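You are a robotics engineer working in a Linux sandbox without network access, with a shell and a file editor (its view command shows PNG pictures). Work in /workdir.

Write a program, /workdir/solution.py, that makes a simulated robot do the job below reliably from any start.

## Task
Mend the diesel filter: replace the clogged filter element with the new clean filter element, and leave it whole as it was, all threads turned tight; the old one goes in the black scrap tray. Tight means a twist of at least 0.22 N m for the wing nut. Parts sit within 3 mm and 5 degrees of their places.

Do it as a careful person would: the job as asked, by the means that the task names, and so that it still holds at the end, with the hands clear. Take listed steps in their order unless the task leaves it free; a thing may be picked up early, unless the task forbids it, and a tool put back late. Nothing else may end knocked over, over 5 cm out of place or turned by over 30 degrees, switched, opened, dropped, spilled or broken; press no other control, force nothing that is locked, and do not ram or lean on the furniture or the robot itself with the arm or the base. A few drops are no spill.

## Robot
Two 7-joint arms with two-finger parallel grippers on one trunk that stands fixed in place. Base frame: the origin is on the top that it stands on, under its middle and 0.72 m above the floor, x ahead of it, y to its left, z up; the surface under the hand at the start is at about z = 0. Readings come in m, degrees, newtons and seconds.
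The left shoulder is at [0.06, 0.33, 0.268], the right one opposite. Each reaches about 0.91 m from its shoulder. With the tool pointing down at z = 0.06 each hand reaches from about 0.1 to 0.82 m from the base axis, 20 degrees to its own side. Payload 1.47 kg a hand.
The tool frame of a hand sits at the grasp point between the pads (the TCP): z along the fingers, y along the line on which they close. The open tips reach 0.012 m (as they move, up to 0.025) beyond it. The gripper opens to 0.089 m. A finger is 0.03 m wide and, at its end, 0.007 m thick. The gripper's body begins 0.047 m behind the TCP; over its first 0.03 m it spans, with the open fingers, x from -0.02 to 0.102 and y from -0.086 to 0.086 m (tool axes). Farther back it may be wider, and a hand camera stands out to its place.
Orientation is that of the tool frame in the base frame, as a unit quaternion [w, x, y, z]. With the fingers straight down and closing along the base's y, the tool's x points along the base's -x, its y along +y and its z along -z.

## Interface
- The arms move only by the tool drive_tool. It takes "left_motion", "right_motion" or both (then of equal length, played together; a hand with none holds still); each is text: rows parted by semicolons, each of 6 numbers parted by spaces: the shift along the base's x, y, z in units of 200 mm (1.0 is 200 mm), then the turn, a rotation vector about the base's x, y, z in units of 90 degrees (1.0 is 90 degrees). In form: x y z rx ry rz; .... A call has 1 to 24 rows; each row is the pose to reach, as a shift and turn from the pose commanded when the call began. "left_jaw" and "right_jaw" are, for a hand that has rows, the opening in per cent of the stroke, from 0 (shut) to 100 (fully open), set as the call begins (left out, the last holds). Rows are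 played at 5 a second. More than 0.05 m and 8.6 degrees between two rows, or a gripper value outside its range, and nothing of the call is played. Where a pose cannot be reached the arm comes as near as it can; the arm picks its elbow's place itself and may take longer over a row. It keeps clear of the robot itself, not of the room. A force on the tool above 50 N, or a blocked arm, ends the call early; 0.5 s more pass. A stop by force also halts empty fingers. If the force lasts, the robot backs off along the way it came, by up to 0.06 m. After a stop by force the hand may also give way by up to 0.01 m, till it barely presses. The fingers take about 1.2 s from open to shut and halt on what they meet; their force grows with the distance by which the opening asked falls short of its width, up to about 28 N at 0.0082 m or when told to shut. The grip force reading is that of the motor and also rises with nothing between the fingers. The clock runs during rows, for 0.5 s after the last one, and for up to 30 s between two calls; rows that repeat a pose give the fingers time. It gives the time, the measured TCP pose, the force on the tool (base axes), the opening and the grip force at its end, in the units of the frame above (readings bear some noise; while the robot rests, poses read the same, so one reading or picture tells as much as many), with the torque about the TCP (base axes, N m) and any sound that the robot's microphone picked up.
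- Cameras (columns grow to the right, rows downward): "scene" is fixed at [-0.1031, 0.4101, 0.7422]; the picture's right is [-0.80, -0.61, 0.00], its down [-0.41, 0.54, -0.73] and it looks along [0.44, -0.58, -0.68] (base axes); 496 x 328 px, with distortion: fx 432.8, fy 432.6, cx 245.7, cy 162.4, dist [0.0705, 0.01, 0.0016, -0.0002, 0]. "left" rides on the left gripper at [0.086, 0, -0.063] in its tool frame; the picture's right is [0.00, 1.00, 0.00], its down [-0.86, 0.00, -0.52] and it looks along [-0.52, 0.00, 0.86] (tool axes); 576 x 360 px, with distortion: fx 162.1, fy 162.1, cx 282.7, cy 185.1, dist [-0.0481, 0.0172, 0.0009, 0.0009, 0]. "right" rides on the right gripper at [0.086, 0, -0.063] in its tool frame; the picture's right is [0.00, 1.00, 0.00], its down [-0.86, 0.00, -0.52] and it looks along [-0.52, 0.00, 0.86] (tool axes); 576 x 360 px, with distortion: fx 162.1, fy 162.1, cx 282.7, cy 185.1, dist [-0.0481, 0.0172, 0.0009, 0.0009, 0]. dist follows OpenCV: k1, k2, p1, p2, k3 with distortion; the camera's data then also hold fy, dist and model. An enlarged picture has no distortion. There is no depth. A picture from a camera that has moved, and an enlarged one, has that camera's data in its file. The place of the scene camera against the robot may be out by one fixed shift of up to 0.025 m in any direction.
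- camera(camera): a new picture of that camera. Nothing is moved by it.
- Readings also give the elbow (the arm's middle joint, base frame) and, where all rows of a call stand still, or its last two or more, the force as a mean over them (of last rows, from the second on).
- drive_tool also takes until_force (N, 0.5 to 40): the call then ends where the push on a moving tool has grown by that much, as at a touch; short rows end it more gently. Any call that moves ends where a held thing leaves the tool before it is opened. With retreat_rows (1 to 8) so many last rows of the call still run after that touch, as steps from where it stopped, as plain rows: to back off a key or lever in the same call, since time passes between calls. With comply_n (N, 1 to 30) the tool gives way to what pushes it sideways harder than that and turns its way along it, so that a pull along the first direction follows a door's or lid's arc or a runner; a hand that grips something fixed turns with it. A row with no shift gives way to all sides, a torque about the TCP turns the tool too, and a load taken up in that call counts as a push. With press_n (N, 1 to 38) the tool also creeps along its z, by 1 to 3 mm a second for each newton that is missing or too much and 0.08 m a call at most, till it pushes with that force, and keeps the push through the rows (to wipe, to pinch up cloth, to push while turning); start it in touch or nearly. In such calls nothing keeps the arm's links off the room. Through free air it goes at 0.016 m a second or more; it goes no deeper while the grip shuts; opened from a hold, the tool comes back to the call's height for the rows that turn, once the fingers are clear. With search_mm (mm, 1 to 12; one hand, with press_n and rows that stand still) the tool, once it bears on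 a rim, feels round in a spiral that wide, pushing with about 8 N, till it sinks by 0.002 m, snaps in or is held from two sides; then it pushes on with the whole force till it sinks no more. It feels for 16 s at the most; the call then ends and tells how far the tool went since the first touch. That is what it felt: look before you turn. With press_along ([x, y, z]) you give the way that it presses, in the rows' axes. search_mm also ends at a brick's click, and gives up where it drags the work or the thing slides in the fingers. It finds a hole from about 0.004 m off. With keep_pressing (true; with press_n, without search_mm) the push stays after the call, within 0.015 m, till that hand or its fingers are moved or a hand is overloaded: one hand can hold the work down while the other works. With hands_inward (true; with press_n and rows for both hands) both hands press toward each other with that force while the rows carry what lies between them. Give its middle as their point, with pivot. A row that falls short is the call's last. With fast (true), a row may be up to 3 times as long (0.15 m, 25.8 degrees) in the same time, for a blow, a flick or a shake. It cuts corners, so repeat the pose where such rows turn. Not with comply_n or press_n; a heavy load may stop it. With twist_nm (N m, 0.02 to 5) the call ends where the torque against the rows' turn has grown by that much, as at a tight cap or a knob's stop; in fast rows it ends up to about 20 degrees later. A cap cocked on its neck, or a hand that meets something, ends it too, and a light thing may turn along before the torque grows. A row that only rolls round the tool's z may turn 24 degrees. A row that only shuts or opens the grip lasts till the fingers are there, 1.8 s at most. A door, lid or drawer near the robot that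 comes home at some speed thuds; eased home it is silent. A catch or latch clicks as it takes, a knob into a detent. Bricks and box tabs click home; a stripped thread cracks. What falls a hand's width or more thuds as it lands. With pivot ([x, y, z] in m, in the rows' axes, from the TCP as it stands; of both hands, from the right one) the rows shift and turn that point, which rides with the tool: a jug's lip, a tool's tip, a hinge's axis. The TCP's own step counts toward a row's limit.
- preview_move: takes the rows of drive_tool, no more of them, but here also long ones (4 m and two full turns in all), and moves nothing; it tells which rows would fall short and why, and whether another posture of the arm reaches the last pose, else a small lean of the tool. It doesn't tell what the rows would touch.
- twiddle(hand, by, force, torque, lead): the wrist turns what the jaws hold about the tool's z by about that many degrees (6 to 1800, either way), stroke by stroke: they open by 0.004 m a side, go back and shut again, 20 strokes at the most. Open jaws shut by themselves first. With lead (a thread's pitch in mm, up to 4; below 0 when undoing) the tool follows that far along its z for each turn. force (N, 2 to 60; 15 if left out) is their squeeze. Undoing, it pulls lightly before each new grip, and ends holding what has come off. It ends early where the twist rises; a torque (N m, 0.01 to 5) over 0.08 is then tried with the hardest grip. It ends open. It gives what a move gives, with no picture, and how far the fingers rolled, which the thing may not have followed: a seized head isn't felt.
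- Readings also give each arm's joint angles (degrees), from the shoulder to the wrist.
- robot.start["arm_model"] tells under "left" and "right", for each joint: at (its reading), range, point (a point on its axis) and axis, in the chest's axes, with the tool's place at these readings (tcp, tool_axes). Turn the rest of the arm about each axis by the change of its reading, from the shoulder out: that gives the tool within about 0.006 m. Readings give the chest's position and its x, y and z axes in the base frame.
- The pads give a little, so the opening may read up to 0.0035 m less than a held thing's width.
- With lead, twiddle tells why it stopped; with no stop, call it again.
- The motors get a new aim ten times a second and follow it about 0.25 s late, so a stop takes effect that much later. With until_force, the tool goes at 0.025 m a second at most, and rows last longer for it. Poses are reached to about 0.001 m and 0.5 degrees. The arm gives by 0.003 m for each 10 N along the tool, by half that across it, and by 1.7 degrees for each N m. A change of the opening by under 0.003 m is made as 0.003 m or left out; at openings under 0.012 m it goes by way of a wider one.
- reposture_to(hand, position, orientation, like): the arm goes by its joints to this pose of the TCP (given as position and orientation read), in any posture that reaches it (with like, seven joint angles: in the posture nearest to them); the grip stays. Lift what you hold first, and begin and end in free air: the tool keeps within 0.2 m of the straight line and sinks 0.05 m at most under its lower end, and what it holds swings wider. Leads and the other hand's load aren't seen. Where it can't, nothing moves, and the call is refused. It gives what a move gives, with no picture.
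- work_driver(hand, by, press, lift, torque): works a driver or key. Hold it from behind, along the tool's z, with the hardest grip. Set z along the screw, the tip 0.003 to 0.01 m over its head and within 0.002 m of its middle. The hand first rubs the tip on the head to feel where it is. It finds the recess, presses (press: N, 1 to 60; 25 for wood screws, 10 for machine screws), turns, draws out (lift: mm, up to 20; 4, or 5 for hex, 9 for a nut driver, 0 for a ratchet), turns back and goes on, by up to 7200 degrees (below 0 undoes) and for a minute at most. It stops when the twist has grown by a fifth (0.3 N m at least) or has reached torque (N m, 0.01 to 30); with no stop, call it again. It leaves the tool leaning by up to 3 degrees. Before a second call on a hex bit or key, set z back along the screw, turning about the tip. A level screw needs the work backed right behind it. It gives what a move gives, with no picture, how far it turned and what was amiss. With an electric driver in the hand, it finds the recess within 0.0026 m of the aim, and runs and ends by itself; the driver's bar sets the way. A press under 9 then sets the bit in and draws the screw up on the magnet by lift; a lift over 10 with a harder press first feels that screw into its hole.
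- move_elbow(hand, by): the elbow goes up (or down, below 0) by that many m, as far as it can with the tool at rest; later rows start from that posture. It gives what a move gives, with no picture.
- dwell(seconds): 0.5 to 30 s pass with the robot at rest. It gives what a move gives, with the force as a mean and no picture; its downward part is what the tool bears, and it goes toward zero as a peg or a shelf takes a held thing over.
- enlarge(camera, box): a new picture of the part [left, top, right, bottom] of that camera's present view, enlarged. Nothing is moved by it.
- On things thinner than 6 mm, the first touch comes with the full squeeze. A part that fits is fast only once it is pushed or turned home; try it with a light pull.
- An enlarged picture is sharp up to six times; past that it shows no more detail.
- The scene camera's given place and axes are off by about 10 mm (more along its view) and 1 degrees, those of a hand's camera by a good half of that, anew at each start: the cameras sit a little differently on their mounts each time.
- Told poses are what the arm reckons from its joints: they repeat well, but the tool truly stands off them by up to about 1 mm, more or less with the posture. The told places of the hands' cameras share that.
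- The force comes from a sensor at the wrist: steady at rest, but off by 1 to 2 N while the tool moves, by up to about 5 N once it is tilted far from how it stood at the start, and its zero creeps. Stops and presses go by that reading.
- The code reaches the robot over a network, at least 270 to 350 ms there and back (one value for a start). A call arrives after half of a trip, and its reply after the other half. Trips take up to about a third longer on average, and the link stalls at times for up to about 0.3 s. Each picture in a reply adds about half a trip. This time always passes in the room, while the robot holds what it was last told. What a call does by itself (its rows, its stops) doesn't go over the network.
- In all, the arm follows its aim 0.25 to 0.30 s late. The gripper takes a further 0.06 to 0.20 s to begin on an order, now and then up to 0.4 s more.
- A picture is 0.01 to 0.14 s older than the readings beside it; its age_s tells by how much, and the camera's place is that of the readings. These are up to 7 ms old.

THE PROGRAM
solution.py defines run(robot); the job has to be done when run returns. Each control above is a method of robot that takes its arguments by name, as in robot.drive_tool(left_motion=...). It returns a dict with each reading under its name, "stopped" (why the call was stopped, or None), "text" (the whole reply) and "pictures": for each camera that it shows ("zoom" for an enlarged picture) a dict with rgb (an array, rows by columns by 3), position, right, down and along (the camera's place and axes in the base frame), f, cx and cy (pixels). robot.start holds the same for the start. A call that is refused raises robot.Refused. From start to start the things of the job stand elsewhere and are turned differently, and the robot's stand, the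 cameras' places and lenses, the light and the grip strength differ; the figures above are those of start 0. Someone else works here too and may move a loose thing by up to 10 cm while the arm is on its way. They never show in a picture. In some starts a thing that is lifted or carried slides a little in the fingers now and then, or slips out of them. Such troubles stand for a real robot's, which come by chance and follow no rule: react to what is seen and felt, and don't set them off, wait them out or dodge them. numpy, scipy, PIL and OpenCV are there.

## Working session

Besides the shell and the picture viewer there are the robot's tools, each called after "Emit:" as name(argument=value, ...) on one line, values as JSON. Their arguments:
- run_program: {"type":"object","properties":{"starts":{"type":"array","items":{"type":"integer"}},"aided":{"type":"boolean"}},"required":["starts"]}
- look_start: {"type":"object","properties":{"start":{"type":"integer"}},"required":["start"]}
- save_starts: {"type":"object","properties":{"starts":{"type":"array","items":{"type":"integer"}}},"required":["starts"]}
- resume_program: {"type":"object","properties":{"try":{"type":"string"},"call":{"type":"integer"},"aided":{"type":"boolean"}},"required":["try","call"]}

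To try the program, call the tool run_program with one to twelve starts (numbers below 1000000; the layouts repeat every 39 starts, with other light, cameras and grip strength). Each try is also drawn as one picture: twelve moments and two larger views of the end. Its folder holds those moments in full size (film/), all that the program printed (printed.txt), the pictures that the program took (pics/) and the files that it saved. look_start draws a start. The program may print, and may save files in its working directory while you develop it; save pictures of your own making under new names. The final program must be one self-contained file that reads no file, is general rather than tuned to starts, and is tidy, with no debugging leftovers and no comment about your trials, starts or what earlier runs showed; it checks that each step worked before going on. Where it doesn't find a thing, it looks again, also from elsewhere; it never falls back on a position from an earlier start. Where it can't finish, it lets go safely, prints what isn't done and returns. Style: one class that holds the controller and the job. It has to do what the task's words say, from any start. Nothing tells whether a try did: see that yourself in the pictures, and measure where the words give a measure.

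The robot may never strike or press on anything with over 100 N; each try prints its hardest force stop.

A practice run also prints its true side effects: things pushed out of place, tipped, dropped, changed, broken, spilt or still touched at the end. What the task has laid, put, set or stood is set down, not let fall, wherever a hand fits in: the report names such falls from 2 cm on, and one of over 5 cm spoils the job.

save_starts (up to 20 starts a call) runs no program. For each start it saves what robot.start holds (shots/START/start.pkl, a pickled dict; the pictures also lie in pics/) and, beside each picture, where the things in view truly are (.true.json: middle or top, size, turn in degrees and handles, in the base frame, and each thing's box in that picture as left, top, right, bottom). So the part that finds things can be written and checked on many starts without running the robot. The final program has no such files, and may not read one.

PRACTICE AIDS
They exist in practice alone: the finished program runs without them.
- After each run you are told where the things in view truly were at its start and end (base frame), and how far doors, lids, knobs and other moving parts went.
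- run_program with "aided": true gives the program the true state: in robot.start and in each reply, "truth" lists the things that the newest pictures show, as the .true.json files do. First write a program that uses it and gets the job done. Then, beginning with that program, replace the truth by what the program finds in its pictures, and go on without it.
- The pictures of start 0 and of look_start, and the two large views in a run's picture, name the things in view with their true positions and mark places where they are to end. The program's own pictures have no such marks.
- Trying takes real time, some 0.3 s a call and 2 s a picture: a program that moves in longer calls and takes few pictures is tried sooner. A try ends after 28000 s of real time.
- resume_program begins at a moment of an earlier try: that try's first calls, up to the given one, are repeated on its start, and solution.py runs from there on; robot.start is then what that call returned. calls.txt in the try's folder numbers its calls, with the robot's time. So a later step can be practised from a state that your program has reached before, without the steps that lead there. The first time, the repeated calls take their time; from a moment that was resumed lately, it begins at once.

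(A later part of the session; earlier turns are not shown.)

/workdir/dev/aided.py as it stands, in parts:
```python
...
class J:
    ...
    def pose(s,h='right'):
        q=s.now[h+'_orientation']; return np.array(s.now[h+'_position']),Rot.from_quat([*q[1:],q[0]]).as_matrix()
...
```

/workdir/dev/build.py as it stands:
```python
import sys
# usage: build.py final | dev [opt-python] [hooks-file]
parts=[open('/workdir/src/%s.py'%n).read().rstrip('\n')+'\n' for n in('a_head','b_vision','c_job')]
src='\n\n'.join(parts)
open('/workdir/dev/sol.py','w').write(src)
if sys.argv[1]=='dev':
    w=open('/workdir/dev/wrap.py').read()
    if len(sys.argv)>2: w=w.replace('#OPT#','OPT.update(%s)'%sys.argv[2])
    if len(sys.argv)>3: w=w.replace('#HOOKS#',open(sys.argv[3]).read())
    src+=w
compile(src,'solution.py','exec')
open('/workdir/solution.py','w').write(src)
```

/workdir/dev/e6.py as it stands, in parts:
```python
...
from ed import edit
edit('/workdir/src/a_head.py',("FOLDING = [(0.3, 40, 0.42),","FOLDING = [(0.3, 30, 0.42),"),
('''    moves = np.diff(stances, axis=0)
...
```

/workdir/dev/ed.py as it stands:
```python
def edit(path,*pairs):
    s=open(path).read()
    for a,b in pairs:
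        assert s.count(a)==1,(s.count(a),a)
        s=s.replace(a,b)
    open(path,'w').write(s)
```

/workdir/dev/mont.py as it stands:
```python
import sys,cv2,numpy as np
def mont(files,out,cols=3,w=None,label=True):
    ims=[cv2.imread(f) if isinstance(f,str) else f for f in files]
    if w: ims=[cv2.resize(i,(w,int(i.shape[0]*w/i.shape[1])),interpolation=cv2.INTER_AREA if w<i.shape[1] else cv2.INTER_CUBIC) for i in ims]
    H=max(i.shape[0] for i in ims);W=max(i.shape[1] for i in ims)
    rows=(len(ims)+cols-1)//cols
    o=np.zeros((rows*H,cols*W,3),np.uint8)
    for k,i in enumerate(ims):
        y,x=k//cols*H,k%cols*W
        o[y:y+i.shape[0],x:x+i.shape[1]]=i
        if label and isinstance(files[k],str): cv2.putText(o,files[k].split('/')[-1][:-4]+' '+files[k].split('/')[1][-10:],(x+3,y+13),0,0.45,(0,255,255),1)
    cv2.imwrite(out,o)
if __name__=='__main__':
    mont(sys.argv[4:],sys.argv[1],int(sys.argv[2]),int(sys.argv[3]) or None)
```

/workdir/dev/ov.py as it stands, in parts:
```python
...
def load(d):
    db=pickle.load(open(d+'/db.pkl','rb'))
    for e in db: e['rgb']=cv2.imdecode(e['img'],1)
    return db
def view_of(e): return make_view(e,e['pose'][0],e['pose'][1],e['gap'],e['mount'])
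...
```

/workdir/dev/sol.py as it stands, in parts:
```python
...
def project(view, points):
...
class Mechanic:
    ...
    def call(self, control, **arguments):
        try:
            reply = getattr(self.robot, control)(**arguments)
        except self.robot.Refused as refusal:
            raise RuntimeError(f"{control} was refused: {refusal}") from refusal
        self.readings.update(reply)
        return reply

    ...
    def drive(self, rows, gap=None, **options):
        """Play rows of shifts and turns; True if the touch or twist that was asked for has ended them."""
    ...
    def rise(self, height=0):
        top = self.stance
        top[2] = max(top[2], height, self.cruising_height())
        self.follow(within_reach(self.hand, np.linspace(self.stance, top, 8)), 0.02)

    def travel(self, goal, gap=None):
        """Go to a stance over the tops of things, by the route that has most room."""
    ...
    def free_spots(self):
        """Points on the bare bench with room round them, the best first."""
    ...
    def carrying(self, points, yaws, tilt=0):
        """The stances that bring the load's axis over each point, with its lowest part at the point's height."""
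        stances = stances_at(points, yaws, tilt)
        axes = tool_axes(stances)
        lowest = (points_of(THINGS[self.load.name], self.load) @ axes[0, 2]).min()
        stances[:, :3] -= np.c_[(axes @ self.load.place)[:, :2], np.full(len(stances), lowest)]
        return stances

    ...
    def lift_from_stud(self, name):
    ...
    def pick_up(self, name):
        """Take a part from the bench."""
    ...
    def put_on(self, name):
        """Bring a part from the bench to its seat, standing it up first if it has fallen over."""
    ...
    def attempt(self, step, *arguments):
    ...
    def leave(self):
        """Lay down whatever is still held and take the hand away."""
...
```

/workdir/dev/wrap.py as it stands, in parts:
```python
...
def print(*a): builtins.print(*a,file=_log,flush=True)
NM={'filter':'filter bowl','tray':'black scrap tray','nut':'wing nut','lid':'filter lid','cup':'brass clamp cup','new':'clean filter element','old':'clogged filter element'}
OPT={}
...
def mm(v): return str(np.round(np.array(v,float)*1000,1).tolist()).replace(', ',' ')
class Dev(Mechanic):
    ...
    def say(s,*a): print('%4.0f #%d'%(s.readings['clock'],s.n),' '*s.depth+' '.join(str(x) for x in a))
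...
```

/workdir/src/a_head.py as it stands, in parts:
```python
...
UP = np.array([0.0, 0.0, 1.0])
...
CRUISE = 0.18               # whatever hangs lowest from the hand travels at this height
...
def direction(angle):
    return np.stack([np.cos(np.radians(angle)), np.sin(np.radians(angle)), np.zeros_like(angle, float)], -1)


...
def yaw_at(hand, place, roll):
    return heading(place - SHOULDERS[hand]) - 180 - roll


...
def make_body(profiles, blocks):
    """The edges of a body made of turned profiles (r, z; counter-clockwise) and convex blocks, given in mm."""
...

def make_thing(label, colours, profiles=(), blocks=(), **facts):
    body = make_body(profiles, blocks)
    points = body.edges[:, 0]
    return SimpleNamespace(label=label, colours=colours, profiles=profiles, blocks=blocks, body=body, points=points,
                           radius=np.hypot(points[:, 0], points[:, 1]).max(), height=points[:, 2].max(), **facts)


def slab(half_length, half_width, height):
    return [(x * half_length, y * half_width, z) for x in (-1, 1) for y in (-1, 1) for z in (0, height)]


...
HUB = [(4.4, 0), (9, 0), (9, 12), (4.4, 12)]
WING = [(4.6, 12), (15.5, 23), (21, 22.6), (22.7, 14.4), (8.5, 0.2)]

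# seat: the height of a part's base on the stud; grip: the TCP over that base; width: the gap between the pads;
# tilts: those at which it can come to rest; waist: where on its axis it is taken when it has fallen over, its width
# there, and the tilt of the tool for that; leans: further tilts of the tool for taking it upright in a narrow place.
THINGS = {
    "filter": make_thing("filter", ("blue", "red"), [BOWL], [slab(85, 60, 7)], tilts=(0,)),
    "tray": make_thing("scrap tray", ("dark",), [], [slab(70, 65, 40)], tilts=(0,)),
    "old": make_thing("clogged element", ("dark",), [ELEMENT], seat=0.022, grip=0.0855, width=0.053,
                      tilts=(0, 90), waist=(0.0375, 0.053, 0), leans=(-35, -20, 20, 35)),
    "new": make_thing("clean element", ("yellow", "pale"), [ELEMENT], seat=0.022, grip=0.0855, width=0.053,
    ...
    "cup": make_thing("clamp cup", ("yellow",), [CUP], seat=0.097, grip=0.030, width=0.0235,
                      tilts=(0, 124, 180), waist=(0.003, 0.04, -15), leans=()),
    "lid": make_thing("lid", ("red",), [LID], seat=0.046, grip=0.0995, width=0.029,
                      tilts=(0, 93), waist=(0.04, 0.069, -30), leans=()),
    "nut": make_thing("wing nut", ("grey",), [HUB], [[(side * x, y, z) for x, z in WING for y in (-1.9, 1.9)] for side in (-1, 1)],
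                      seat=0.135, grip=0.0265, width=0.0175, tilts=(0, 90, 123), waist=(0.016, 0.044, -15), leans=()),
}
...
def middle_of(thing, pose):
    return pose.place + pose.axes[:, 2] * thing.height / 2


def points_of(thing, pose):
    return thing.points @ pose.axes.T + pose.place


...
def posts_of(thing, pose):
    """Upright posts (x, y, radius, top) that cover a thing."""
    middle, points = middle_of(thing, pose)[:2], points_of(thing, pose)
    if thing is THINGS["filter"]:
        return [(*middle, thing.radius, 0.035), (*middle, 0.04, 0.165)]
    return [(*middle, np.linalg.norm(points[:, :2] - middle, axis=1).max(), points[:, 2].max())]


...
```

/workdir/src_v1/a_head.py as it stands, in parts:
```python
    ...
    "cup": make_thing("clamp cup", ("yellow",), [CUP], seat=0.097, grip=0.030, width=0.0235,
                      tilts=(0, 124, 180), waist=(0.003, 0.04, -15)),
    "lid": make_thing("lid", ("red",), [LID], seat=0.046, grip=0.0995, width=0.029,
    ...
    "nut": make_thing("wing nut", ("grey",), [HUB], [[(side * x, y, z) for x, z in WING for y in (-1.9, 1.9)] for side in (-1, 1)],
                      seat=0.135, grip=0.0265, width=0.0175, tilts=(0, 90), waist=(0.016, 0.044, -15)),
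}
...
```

Emit:
run_program(starts=[18,14,26,32,29,8,35,24,20,34,38,27], aided=true)

```text
start 18: the program ran to its end; ended at 52 s after 25 calls; force stops 0; side effects: none; picture: runs/021_start18/film.png
truly, at the start (base frame, m): filter bowl middle [0.203, 0.105, 0.076], turned -126.0 degrees; clean filter element middle [0.224, 0.304, 0.038], turned -35.0 degrees; filter lid middle [0.203, 0.105, 0.091], turned -126.0 degrees; wing nut middle [0.203, 0.105, 0.147], turned -126.0 degrees; scrap top [0.174, -0.114, 0.004], turned -97.0 degrees; leaflet middle [0.523, -0.075, 0.133], turned -108.0 degrees; black scrap tray middle [0.174, -0.114, 0.02], turned -97.0 degrees
truly, at the end (base frame, m): filter bowl middle [0.203, 0.105, 0.076], turned -126.0 degrees; clean filter element middle [0.224, 0.304, 0.038], turned -35.0 degrees; filter lid middle [0.203, 0.105, 0.091], turned -126.0 degrees; wing nut middle [0.203, 0.105, 0.147], turned -126.0 degrees; scrap top [0.174, -0.114, 0.004], turned -97.0 degrees; leaflet middle [0.523, -0.075, 0.133], turned -108.0 degrees; black scrap tray middle [0.174, -0.114, 0.02], turned -97.0 degrees

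start 14: the program ran to its end; ended at 55 s after 26 calls; force stops 0; side effects: none; picture: runs/021_start14/film.png
truly, at the start (base frame, m): filter bowl middle [0.277, 0.112, 0.076], turned -146.0 degrees; clean filter element middle [0.187, 0.334, 0.038], turned -49.0 degrees; filter lid middle [0.277, 0.112, 0.091], turned -146.0 degrees; wing nut middle [0.277, 0.112, 0.147], turned -146.0 degrees; scrap top [0.124, -0.154, 0.004], turned -71.0 degrees; leaflet middle [0.551, -0.018, 0.133], turned -77.0 degrees
truly, at the end (base frame, m): filter bowl middle [0.277, 0.112, 0.076], turned -146.0 degrees; clean filter element middle [0.187, 0.334, 0.038], turned -49.0 degrees; filter lid middle [0.277, 0.112, 0.091], turned -146.0 degrees; wing nut middle [0.277, 0.112, 0.147], turned -146.0 degrees; scrap top [0.124, -0.154, 0.004], turned -71.0 degrees; leaflet middle [0.551, -0.018, 0.133], turned -77.0 degrees

start 26: the program ran to its end; ended at 56 s after 26 calls; force stops 0; side effects: none; picture: runs/021_start26/film.png
truly, at the start (base frame, m): filter bowl middle [0.17, 0.161, 0.076], turned -66.0 degrees; clean filter element middle [0.404, 0.101, 0.038], turned -62.0 degrees; filter lid middle [0.17, 0.161, 0.091], turned -66.0 degrees; wing nut middle [0.17, 0.161, 0.147], turned -66.0 degrees; scrap top [0.17, -0.063, 0.004], turned -94.0 degrees; leaflet middle [0.657, 0.098, 0.133], turned -93.0 degrees; black scrap tray middle [0.17, -0.063, 0.02], turned -94.0 degrees
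truly, at the end (base frame, m): filter bowl middle [0.17, 0.161, 0.076], turned -66.0 degrees; clean filter element middle [0.404, 0.101, 0.038], turned -62.0 degrees; filter lid middle [0.17, 0.161, 0.091], turned -66.0 degrees; wing nut middle [0.17, 0.161, 0.147], turned -66.0 degrees; scrap top [0.17, -0.063, 0.004], turned -94.0 degrees

start 32: the program ran to its end; ended at 54 s after 27 calls; force stops 0; side effects: none; picture: runs/021_start32/film.png
truly, at the start (base frame, m): filter bowl middle [0.196, 0.085, 0.076], turned -117.0 degrees; clean filter element middle [0.29, 0.338, 0.038], turned -174.0 degrees; filter lid middle [0.196, 0.085, 0.091], turned -117.0 degrees; wing nut middle [0.196, 0.085, 0.147], turned -117.0 degrees; scrap top [0.123, -0.145, 0.004], turned -54.0 degrees; leaflet middle [0.59, -0.094, 0.133], turned -99.0 degrees
truly, at the end (base frame, m): filter bowl middle [0.196, 0.085, 0.076], turned -117.0 degrees; clean filter element middle [0.29, 0.338, 0.038], turned -174.0 degrees; filter lid middle [0.196, 0.085, 0.091], turned -117.0 degrees; wing nut middle [0.196, 0.085, 0.147], turned -117.0 degrees; scrap top [0.123, -0.145, 0.004], turned -54.0 degrees; leaflet middle [0.59, -0.094, 0.133], turned -99.0 degrees

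start 29: the program ran to its end; ended at 55 s after 26 calls; force stops 0; side effects: none; picture: runs/021_start29/film.png
truly, at the start (base frame, m): filter bowl middle [0.221, 0.056, 0.076], turned -108.0 degrees; clean filter element middle [0.406, 0.138, 0.038], turned 87.0 degrees; filter lid middle [0.221, 0.056, 0.091], turned -108.0 degrees; wing nut middle [0.221, 0.056, 0.147], turned -108.0 degrees; scrap top [0.206, -0.189, 0.004], turned -117.0 degrees; leaflet middle [0.692, -0.115, 0.133], turned -89.0 degrees
truly, at the end (base frame, m): filter bowl middle [0.221, 0.056, 0.076], turned -108.0 degrees; clean filter element middle [0.406, 0.138, 0.038], turned 87.0 degrees; filter lid middle [0.221, 0.056, 0.091], turned -108.0 degrees; wing nut middle [0.221, 0.056, 0.147], turned -108.0 degrees; scrap top [0.206, -0.189, 0.004], turned -117.0 degrees; black scrap tray middle [0.206, -0.189, 0.02], turned -117.0 degrees

start 8: the program ran to its end; ended at 57 s after 27 calls; force stops 0; side effects: none; picture: runs/021_start8/film.png
truly, at the start (base frame, m): filter bowl middle [0.195, 0.075, 0.076], turned -64.0 degrees; clean filter element middle [0.37, 0.116, 0.038], turned 147.0 degrees; filter lid middle [0.195, 0.075, 0.091], turned -64.0 degrees; wing nut middle [0.195, 0.075, 0.147], turned -64.0 degrees; scrap top [0.222, -0.18, 0.004], turned -60.0 degrees; leaflet middle [0.588, 0.024, 0.133], turned -109.0 degrees; black scrap tray middle [0.222, -0.18, 0.02], turned -60.0 degrees
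truly, at the end (base frame, m): filter bowl middle [0.195, 0.075, 0.076], turned -64.0 degrees; clean filter element middle [0.37, 0.116, 0.038], turned 147.0 degrees; filter lid middle [0.195, 0.075, 0.091], turned -64.0 degrees; wing nut middle [0.195, 0.075, 0.147], turned -64.0 degrees; scrap top [0.222, -0.18, 0.004], turned -60.0 degrees; black scrap tray middle [0.222, -0.18, 0.02], turned -60.0 degrees

start 35: the program ran to its end; ended at 54 s after 25 calls; force stops 0; side effects: none; picture: runs/021_start35/film.png
truly, at the start (base frame, m): filter bowl middle [0.234, 0.049, 0.076], turned -164.0 degrees; clean filter element middle [0.256, 0.238, 0.038], turned -69.0 degrees; filter lid middle [0.234, 0.049, 0.091], turned -164.0 degrees; wing nut middle [0.234, 0.049, 0.147], turned -164.0 degrees; scrap top [0.198, -0.203, 0.004], turned -70.0 degrees; leaflet middle [0.568, -0.045, 0.133], turned -107.0 degrees; black scrap tray middle [0.198, -0.203, 0.02], turned -70.0 degrees
truly, at the end (base frame, m): filter bowl middle [0.234, 0.049, 0.076], turned -164.0 degrees; clean filter element middle [0.256, 0.238, 0.038], turned -69.0 degrees; filter lid middle [0.234, 0.049, 0.091], turned -164.0 degrees; wing nut middle [0.234, 0.049, 0.147], turned -164.0 degrees; scrap top [0.198, -0.203, 0.004], turned -70.0 degrees; black scrap tray middle [0.198, -0.203, 0.02], turned -70.0 degrees; leaflet middle [0.568, -0.045, 0.133], turned -107.0 degrees

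start 24: the program ran to its end; ended at 54 s after 27 calls; force stops 0; side effects: none; picture: runs/021_start24/film.png
truly, at the start (base frame, m): filter bowl middle [0.219, 0.043, 0.076], turned -167.0 degrees; clean filter element middle [0.219, 0.327, 0.038], turned -176.0 degrees; filter lid middle [0.219, 0.043, 0.091], turned -167.0 degrees; wing nut middle [0.219, 0.043, 0.147], turned -167.0 degrees; scrap top [0.164, -0.153, 0.004], turned -112.0 degrees; leaflet middle [0.496, 0.11, 0.133], turned -72.0 degrees; black scrap tray middle [0.164, -0.153, 0.02], turned -112.0 degrees
truly, at the end (base frame, m): filter bowl middle [0.219, 0.043, 0.076], turned -167.0 degrees; clean filter element middle [0.219, 0.327, 0.038], turned -176.0 degrees; filter lid middle [0.219, 0.043, 0.091], turned -167.0 degrees; wing nut middle [0.219, 0.043, 0.147], turned -167.0 degrees; scrap top [0.164, -0.153, 0.004], turned -112.0 degrees; black scrap tray middle [0.164, -0.153, 0.02], turned -112.0 degrees

start 20: the program ran to its end; ended at 54 s after 27 calls; force stops 0; side effects: none; picture: runs/021_start20/film.png
truly, at the start (base frame, m): filter bowl middle [0.283, -0.2, 0.076], turned -58.0 degrees; clean filter element middle [0.167, 0.046, 0.038], turned -154.0 degrees; filter lid middle [0.283, -0.2, 0.091], turned -58.0 degrees; wing nut middle [0.283, -0.2, 0.147], turned -58.0 degrees; scrap top [0.234, -0.411, 0.004], turned -104.0 degrees; leaflet middle [0.582, -0.097, 0.133], turned -76.0 degrees; black scrap tray middle [0.234, -0.411, 0.02], turned -104.0 degrees
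truly, at the end (base frame, m): filter bowl middle [0.283, -0.2, 0.076], turned -58.0 degrees; clean filter element middle [0.167, 0.046, 0.038], turned -154.0 degrees; filter lid middle [0.283, -0.2, 0.091], turned -58.0 degrees; wing nut middle [0.283, -0.2, 0.147], turned -58.0 degrees; scrap top [0.234, -0.411, 0.004], turned -104.0 degrees; leaflet middle [0.582, -0.097, 0.133], turned -76.0 degrees

start 34: the program ran to its end; ended at 54 s after 26 calls; force stops 0; side effects: none; picture: runs/021_start34/film.png
truly, at the start (base frame, m): filter bowl middle [0.328, -0.187, 0.076], turned -22.0 degrees; clean filter element middle [0.258, 0.038, 0.038], turned -70.0 degrees; filter lid middle [0.328, -0.187, 0.091], turned -22.0 degrees; wing nut middle [0.328, -0.187, 0.147], turned -22.0 degrees; scrap top [0.433, -0.387, 0.004], turned -63.0 degrees; leaflet middle [0.539, -0.065, 0.133], turned -50.0 degrees; black scrap tray middle [0.433, -0.387, 0.02], turned -63.0 degrees
truly, at the end (base frame, m): filter bowl middle [0.328, -0.187, 0.076], turned -22.0 degrees; clean filter element middle [0.258, 0.038, 0.038], turned -70.0 degrees; filter lid middle [0.328, -0.187, 0.091], turned -22.0 degrees; wing nut middle [0.328, -0.187, 0.147], turned -22.0 degrees; scrap top [0.433, -0.387, 0.004], turned -63.0 degrees; leaflet middle [0.539, -0.065, 0.133], turned -50.0 degrees

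start 38: the program ran to its end; ended at 55 s after 26 calls; force stops 0; side effects: none; picture: runs/021_start38/film.png
truly, at the start (base frame, m): filter bowl middle [0.178, -0.032, 0.076], turned -115.0 degrees; clean filter element middle [0.194, 0.156, 0.038], turned -51.0 degrees; filter lid middle [0.178, -0.032, 0.091], turned -115.0 degrees; wing nut middle [0.178, -0.032, 0.147], turned -115.0 degrees; scrap top [0.245, -0.286, 0.004], turned -118.0 degrees; leaflet middle [0.505, -0.03, 0.133], turned -87.0 degrees; black scrap tray middle [0.245, -0.286, 0.02], turned -118.0 degrees
truly, at the end (base frame, m): filter bowl middle [0.178, -0.032, 0.076], turned -115.0 degrees; clean filter element middle [0.194, 0.156, 0.038], turned -51.0 degrees; filter lid middle [0.178, -0.032, 0.091], turned -115.0 degrees; wing nut middle [0.178, -0.032, 0.147], turned -115.0 degrees; scrap top [0.245, -0.286, 0.004], turned -118.0 degrees; leaflet middle [0.505, -0.03, 0.133], turned -87.0 degrees; black scrap tray middle [0.245, -0.286, 0.02], turned -118.0 degrees

start 27: the program ran to its end; ended at 56 s after 27 calls; force stops 0; side effects: none; picture: runs/021_start27/film.png
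truly, at the start (base frame, m): filter bowl middle [0.222, 0.057, 0.076], turned -105.0 degrees; clean filter element middle [0.215, 0.264, 0.038], turned 47.0 degrees; filter lid middle [0.222, 0.057, 0.091], turned -105.0 degrees; wing nut middle [0.222, 0.057, 0.147], turned -105.0 degrees; scrap top [0.022, -0.167, 0.004], turned -54.0 degrees; leaflet middle [0.502, 0.131, 0.133], turned -89.0 degrees
truly, at the end (base frame, m): filter bowl middle [0.222, 0.057, 0.076], turned -105.0 degrees; clean filter element middle [0.215, 0.264, 0.038], turned 47.0 degrees; filter lid middle [0.222, 0.057, 0.091], turned -105.0 degrees; wing nut middle [0.222, 0.057, 0.147], turned -105.0 degrees; scrap top [0.022, -0.167, 0.004], turned -54.0 degrees
```

```bash
cd /workdir && for d in runs/021_*; do echo "== $d $(grep -E "FAIL|STOP|KEY|REFUSED|Traceback|END|WALLS|FOUND" $d/log.txt | cut -c1-150 | sed 's/^ *[0-9]* #[0-9]* *//' | tr '\n' '|')"; done
```

```text
== runs/021_start14 WALLS [[1.0, 0.02, 0.75], [0.02, -1.0, 0.59]] 199|FOUND filter err=[-2.9 -0.9 0.0] tilt=0|FOUND new err=[-1.8 -3.1 -0.5] tilt=0|FOUND tray err=[-2.5 2.0 0.0] tilt=0|END real 45 cpu 4 elbow-wall 0.206 right use 26 elbow-dev 0.025 right survey 16|
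== runs/021_start18 WALLS [[1.0, 0.0, 0.76], [0.0, -1.0, 0.56]] 227|FOUND filter err=[-5.1 -3.9 -0.0] tilt=0|FOUND new err=[-4.4 -6.1 -0.5] tilt=0|FOUND tray err=[-7.5 -5.0 0.0] tilt=0|END real 41 cpu 4 elbow-wall 0.184 right use 25 elbow-dev 0.026 right survey 15|
== runs/021_start20 WALLS [[1.0, 0.0, 0.76], [0.0, -1.0, 0.78]] 280|FOUND filter err=[5.8 7.5 0.0] tilt=0|FOUND new err=[6.6 7.2 -0.5] tilt=0|FOUND tray err=[6.0 4.0 -0.0] tilt=0|END real 44 cpu 4 elbow-wall 0.404 right use 27 elbow-dev 0.025 right survey 17|
== runs/021_start24 WALLS [[1.0, 0.0, 0.75], [0.0, -1.0, 0.58]] 283|FOUND filter err=[-0.2 -0.1 -0.0] tilt=0|FOUND new err=[1.5 -1.7 -0.5] tilt=0|FOUND tray err=[3.9 -0.5 0.0] tilt=0|END real 44 cpu 5 elbow-wall 0.204 right use 27 elbow-dev 0.026 right survey 17|
== runs/021_start26 WALLS [[1.0, -0.02, 0.79], [-0.02, -1.0, 0.53]] 111|FOUND filter err=[4.5 5.7 0.0] tilt=0|FOUND new err=[4.9 1.3 -0.5] tilt=0|FOUND tray err=[0.1 3.0 0.0] tilt=0|END real 44 cpu 4 elbow-wall 0.147 right use 26 elbow-dev 0.026 right survey 17|
== runs/021_start27 WALLS [[1.0, 0.0, 0.64], [0.0, -1.0, 0.57]] 166|FOUND filter err=[9.0 -7.1 -0.0] tilt=0|FOUND new err=[10.4 -12.5 -0.5] tilt=0|FOUND tray |END real 41 cpu 4 elbow-wall 0.194 right use 27 elbow-dev 0.025 right survey 17|
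== runs/021_start29 WALLS [[1.0, 0.0, 0.8], [0.0, -1.0, 0.66]] 70|FOUND filter err=[0.6 -5.2 0.0] tilt=0|FOUND new err=[-0.8 -6.5 -0.5] tilt=0|FOUND tray err=[9.2 -4.3 0.0] tilt=0|END real 44 cpu 4 elbow-wall 0.285 right use 26 elbow-dev 0.025 right survey 17|
== runs/021_start32 WALLS [[1.0, 0.02, 0.75], [0.02, -1.0, 0.59]] 171|FOUND filter err=[7.7 -3.0 0.0] tilt=0|FOUND new err=[8.4 -2.4 -0.5] tilt=0|FOUND tray err=[6.5 -9.3 -0.0] tilt=0|END real 44 cpu 5 elbow-wall 0.212 right use 27 elbow-dev 0.025 right survey 17|
== runs/021_start34 WALLS [[0.72, 0.69, 0.54], [0.69, -0.72, 1.01]] 193|FOUND filter err=[4.3 5.0 0.0] tilt=0|FOUND new err=[3.2 6.2 -0.5] tilt=0|FOUND tray err=[3.9 7.1 0.0] tilt=0|END real 40 cpu 3 elbow-wall 0.237 left use 24 elbow-dev 0.024 right survey 16|
== runs/021_start35 WALLS [[1.0, 0.0, 0.82], [0.0, -1.0, 0.64]] 198|FOUND filter err=[-7.4 5.6 0.0] tilt=0|FOUND new err=[-6.1 4.8 -0.5] tilt=0|FOUND tray err=[-7.8 1.9 0.0] tilt=0|END real 39 cpu 4 elbow-wall 0.264 right use 25 elbow-dev 0.024 right survey 15|
== runs/021_start38 WALLS [[1.0, -0.02, 0.71], [-0.02, -1.0, 0.68]] 297|FOUND filter err=[-7.6 7.3 -0.0] tilt=0|FOUND new err=[-4.3 7.3 -0.5] tilt=0|FOUND tray err=[-9.4 4.9 0.0] tilt=0|END real 44 cpu 4 elbow-wall 0.302 right use 26 elbow-dev 0.026 right survey 16|
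== runs/021_start8 WALLS [[1.0, 0.0, 0.79], [0.0, -1.0, 0.52]] 186|FOUND filter err=[0.9 -1.0 0.0] tilt=0|FOUND new err=[-2.5 2.5 -8.8] tilt=0|FOUND tray err=[-7.0 -1.9 0.0] tilt=0|END real 41 cpu 4 elbow-wall 0.144 right use 27 elbow-dev 0.025 right survey 18|
```

```bash
cd /workdir && python3 - <<'EOF'
import sys; sys.path.insert(0,'/workdir/dev')
from ov import *
db=load('/workdir/runs/020_start22')
print([(i,e['tag'][:8]) for i,e in enumerate(db)][:20])
idx=[i for i,e in enumerate(db) if e['tag']=='calibrate_camera'][:3]+[i for i,e in enumerate(db) if e['tag']=='slip_on_stud'][:1]
f=[e for e in db if e['tag']=='unscrew_nut'][0]['fits'][0]
ims=[]
mount=[e for e in db if e['tag']=='unscrew_nut'][0]['mount']
for i in idx:
    e=db[i]; e['mount']=mount; v=view_of(e); im=cv2.resize(e['rgb'][...,::-1],None,fx=2,fy=2,interpolation=cv2.INTER_CUBIC)
    for x in range(-100,101,20):
        for y in range(-60,61,20):
            p=project(v,f[1]+f[2]@np.array([x,y,7])/1000); cv2.circle(im,tuple(np.rint(p*2).astype(int).tolist()),2,(0,255,255) if y or x<=0 else (0,0,255),-1)
    ims.append(im)
mont(ims,'/workdir/dev/m.png',2,900)
EOF
```

```text
[(0, 'survey'), (1, 'recognis'), (2, 'recognis'), (3, 'recognis'), (4, 'recognis'), (5, 'recognis'), (6, 'recognis'), (7, 'survey'), (8, 'survey'), (9, 'calibrat'), (10, 'calibrat'), (11, 'calibrat'), (12, 'calibrat'), (13, 'calibrat'), (14, 'calibrat'), (15, 'unscrew_'), (16, 'unscrew_'), (17, 'unscrew_'), (18, 'unscrew_'), (19, 'unscrew_')]
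```

View /workdir/dev/m.png

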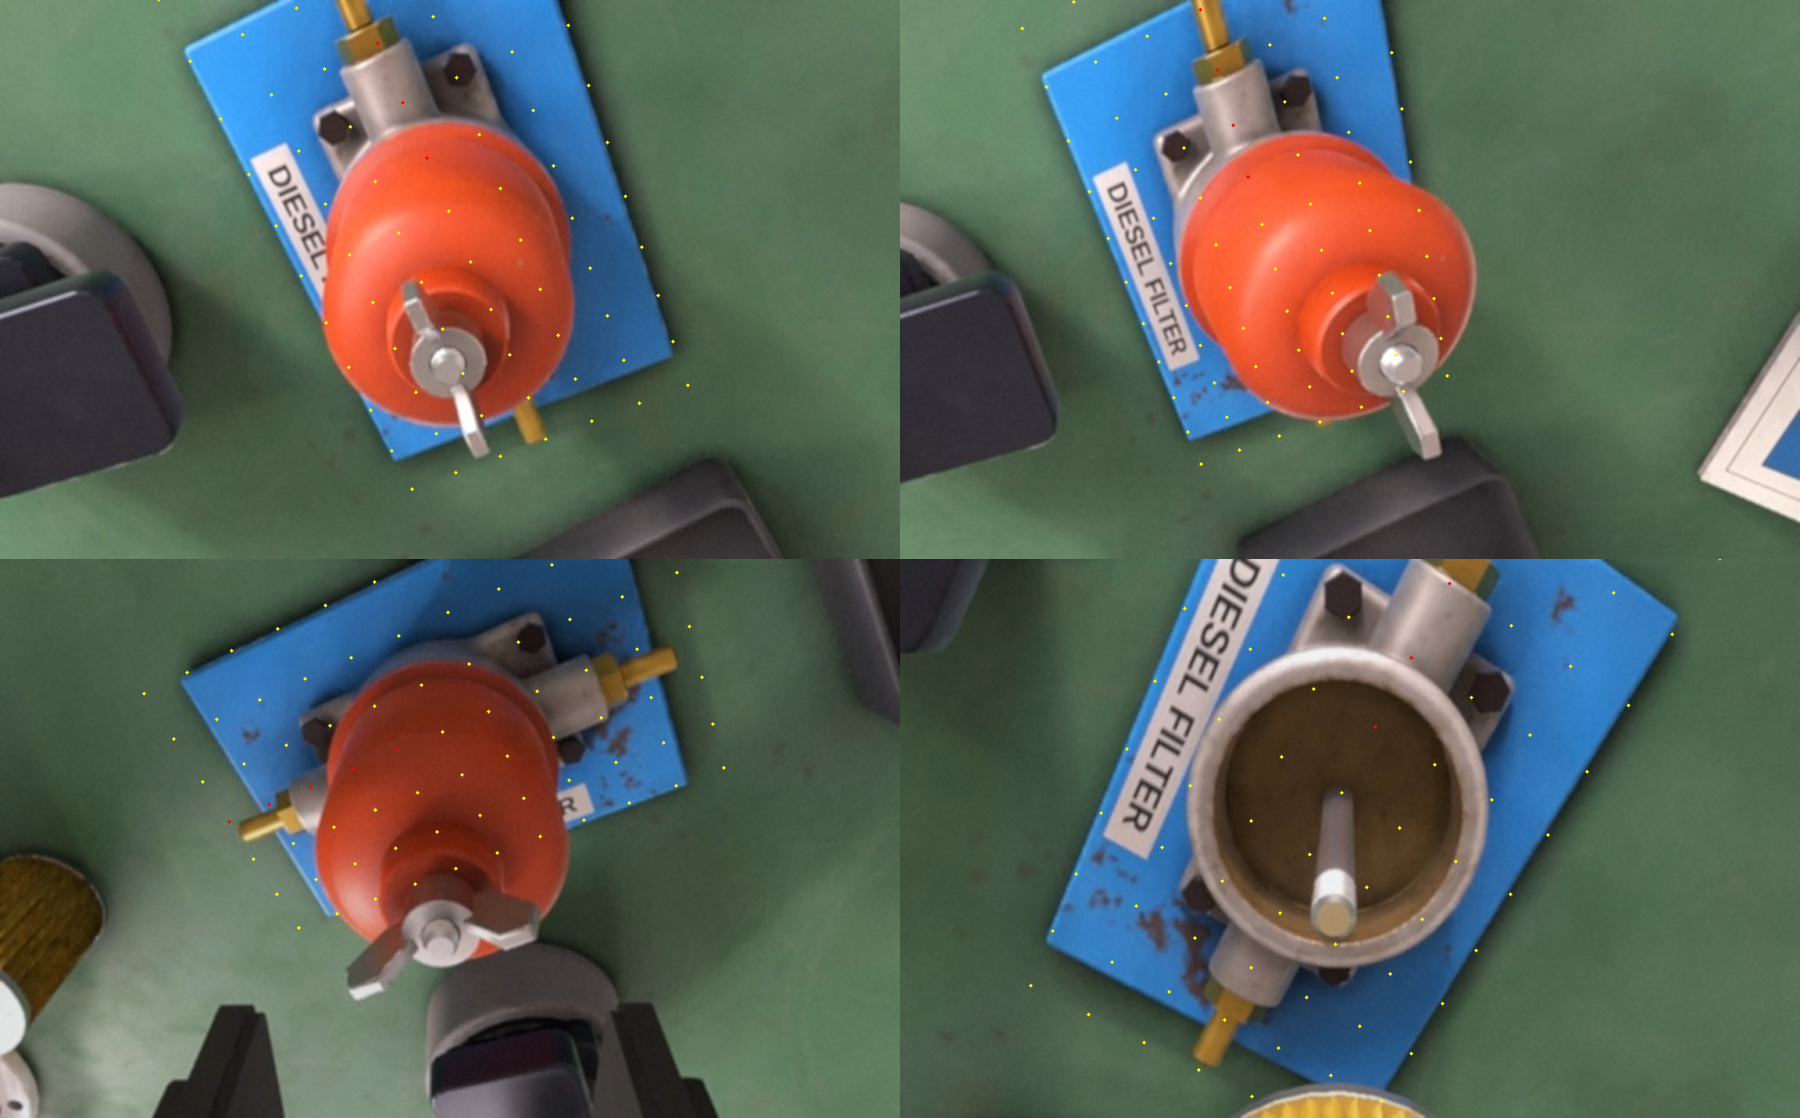

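```bash
cd /workdir && cat > dev/e7.py <<'EOF'
import sys; sys.path.insert(0,'/workdir/dev')
from ed import edit
edit('/workdir/src/a_head.py',
('''def make_thing(label, colours, profiles=(), blocks=(), **facts):
    body = make_body(profiles, blocks)
    points = body.edges[:, 0]
    return SimpleNamespace(label=label, colours=colours, profiles=profiles, blocks=blocks, body=body, points=points,
                           radius=''','''def make_thing(label, colours, profiles=(), blocks=(), tilts=(0,), leans=(), posts=(), **facts):
    body = make_body(profiles, blocks)
    points = body.edges[:, 0]
    return SimpleNamespace(label=label, colours=colours, profiles=profiles, blocks=blocks, body=body, points=points,
                           tilts=tilts, leans=leans, posts=posts,
                           radius='''),
('''[slab(85, 60, 7)], tilts=(0,)),''','''[slab(85, 60, 7)], posts=FILTER_POSTS),'''),
('''[slab(70, 65, 40)], tilts=(0,)),''','''[slab(70, 65, 40)], posts=TRAY_POSTS),'''),
("(0.003, 0.04, -15), leans=()),","(0.003, 0.04, -15)),"),
("(0.04, 0.069, -30), leans=()),","(0.04, 0.069, -30)),"),
("(0.016, 0.044, -15), leans=()),","(0.016, 0.044, -15)),"),
('''(8.5, 0.2)]
''','''(8.5, 0.2)]
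FILTER_POSTS = [(0, 0, 0.104, 0.007), (0, 0, 0.04, 0.165)] + [(x, 0, 0.013, 0.045) for x in (-0.08, -0.055, 0.055, 0.08)]
TRAY_POSTS = [(0, 0, 0.096, 0.004)] + [(0.017 * x, 0.016 * y, 0.004, 0.04) for x in range(-4, 5) for y in range(-4, 5)
                                       if 4 in (abs(x), abs(y))]
'''),
('''    """Upright posts (x, y, radius, top) that cover a thing."""
    middle, points = middle_of(thing, pose)[:2], points_of(thing, pose)
    if thing is THINGS["filter"]:
        return [(*middle, thing.radius, 0.035), (*middle, 0.04, 0.165)]
''','''    """Upright posts (x, y, radius, top) that cover a thing; the first spans all of its footprint."""
    if thing.posts:
        return [(*(pose.place + pose.axes @ (x, y, 0))[:2], radius, top) for x, y, radius, top in thing.posts]
    middle, points = middle_of(thing, pose)[:2], points_of(thing, pose)
'''))
EOF
python3 dev/e7.py; python3 - <<'EOF'
import pickle
tab={tuple(round(x,2) for x in pickle.load(open(f'/workdir/shots/{s}/start.pkl','rb'))['right_position']+pickle.load(open(f'/workdir/shots/{s}/start.pkl','rb'))['left_position']):s for s in range(39)}
open('/workdir/dev/h_layout.py','w').write('''    def layout(s):
        tab=%r
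        p=np.r_[s.robot.start['right_position'],s.robot.start['left_position']]
        return tab[min(tab,key=lambda k:np.linalg.norm(p-k))]
'''%tab)
EOF
cat dev/h_layout.py > dev/h_drop.py; cat >> dev/h_drop.py <<'EOF'
    def slip_on_stud(s):
        if getattr(s,'fetching',0): raise StopIteration
        return super().slip_on_stud()
    def fetch(s,name):
        s.fetching=1
        try: s.put_on(name)
        except StopIteration: pass
        finally: s.fetching=0
        if not s.load: s.lift_from_stud(name)
    def drop(s,rng,kind):
        name=s.load.name; stud=s.found['filter'].place; d=direction(np.array(rng.uniform(-80,80)))
        p,tilt=[(stud+0.006*d,0),(stud+rng.uniform(0.04,0.1)*d,rng.uniform(0,10)),(s.free_spots()[0],rng.choice([-25,25]))][kind]
        s.rise(); s.travel(s.carrying(p+CRUISE*UP,[yaw_at(s.hand,p,0)],tilt)[0])
        s.say('DROP',name,kind,mm(p),tilt); s.load=None; s.truth.pop(NM[name],0)
        s.drive([np.r_[d*0.012*k*(kind>0),0,0,0] for k in (1,2,3,3,3,3,3,3,3,3)],0.088)
        s.call('camera',camera='scene'); s.call('camera',camera=s.hand); t=s.truth.get(NM[name])
        s.say('LIES',name,t and (t['centre'],t['tilt'],t['yaw'],mm(np.array(t['centre'])-stud)))
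    def test(s):
        n=s.layout(); name,kinds=OPT['plan'][n]; rng=np.random.default_rng(n+OPT.get('seed',0))
        s.attempt(s.get_ready); s.attempt(s.survey)
        for part in ('nut','lid','cup','old'):
            if name=='new' and 0 not in kinds: break
            s.attempt(s.take_off,part)
            if part==name: break
        for kind in kinds:
            if not s.load: s.attempt(s.fetch,name)
            s.drop(rng,kind)
            if name=='old':
                s.attempt(s.take_off,'old'); s.say('RECOVERED'); s.pick_up('old')
            else:
                s.attempt(s.fetch,name); s.say('RECOVERED')
            if s.readings['clock']>1000: break
        s.leave()
EOF
python3 dev/build.py dev "dict(jpg=1,main='test',plan={0:('nut',[2,2,0,1,2]),3:('nut',[0,1,2,2,1]),4:('nut',[1,2,0,2,2]),5:('lid',[2,0,1,2]),7:('lid',[0,1,2,2]),8:('cup',[2,0,2,1]),10:('cup',[0,2,1,2]),15:('cup',[1,2,2,0]),16:('new',[2,1,2,1,2]),21:('new',[0,0,2,0]),29:('old',[0,2,1]),36:('old',[2,1,0])})" dev/h_drop.py
```

```text
(no output)
```

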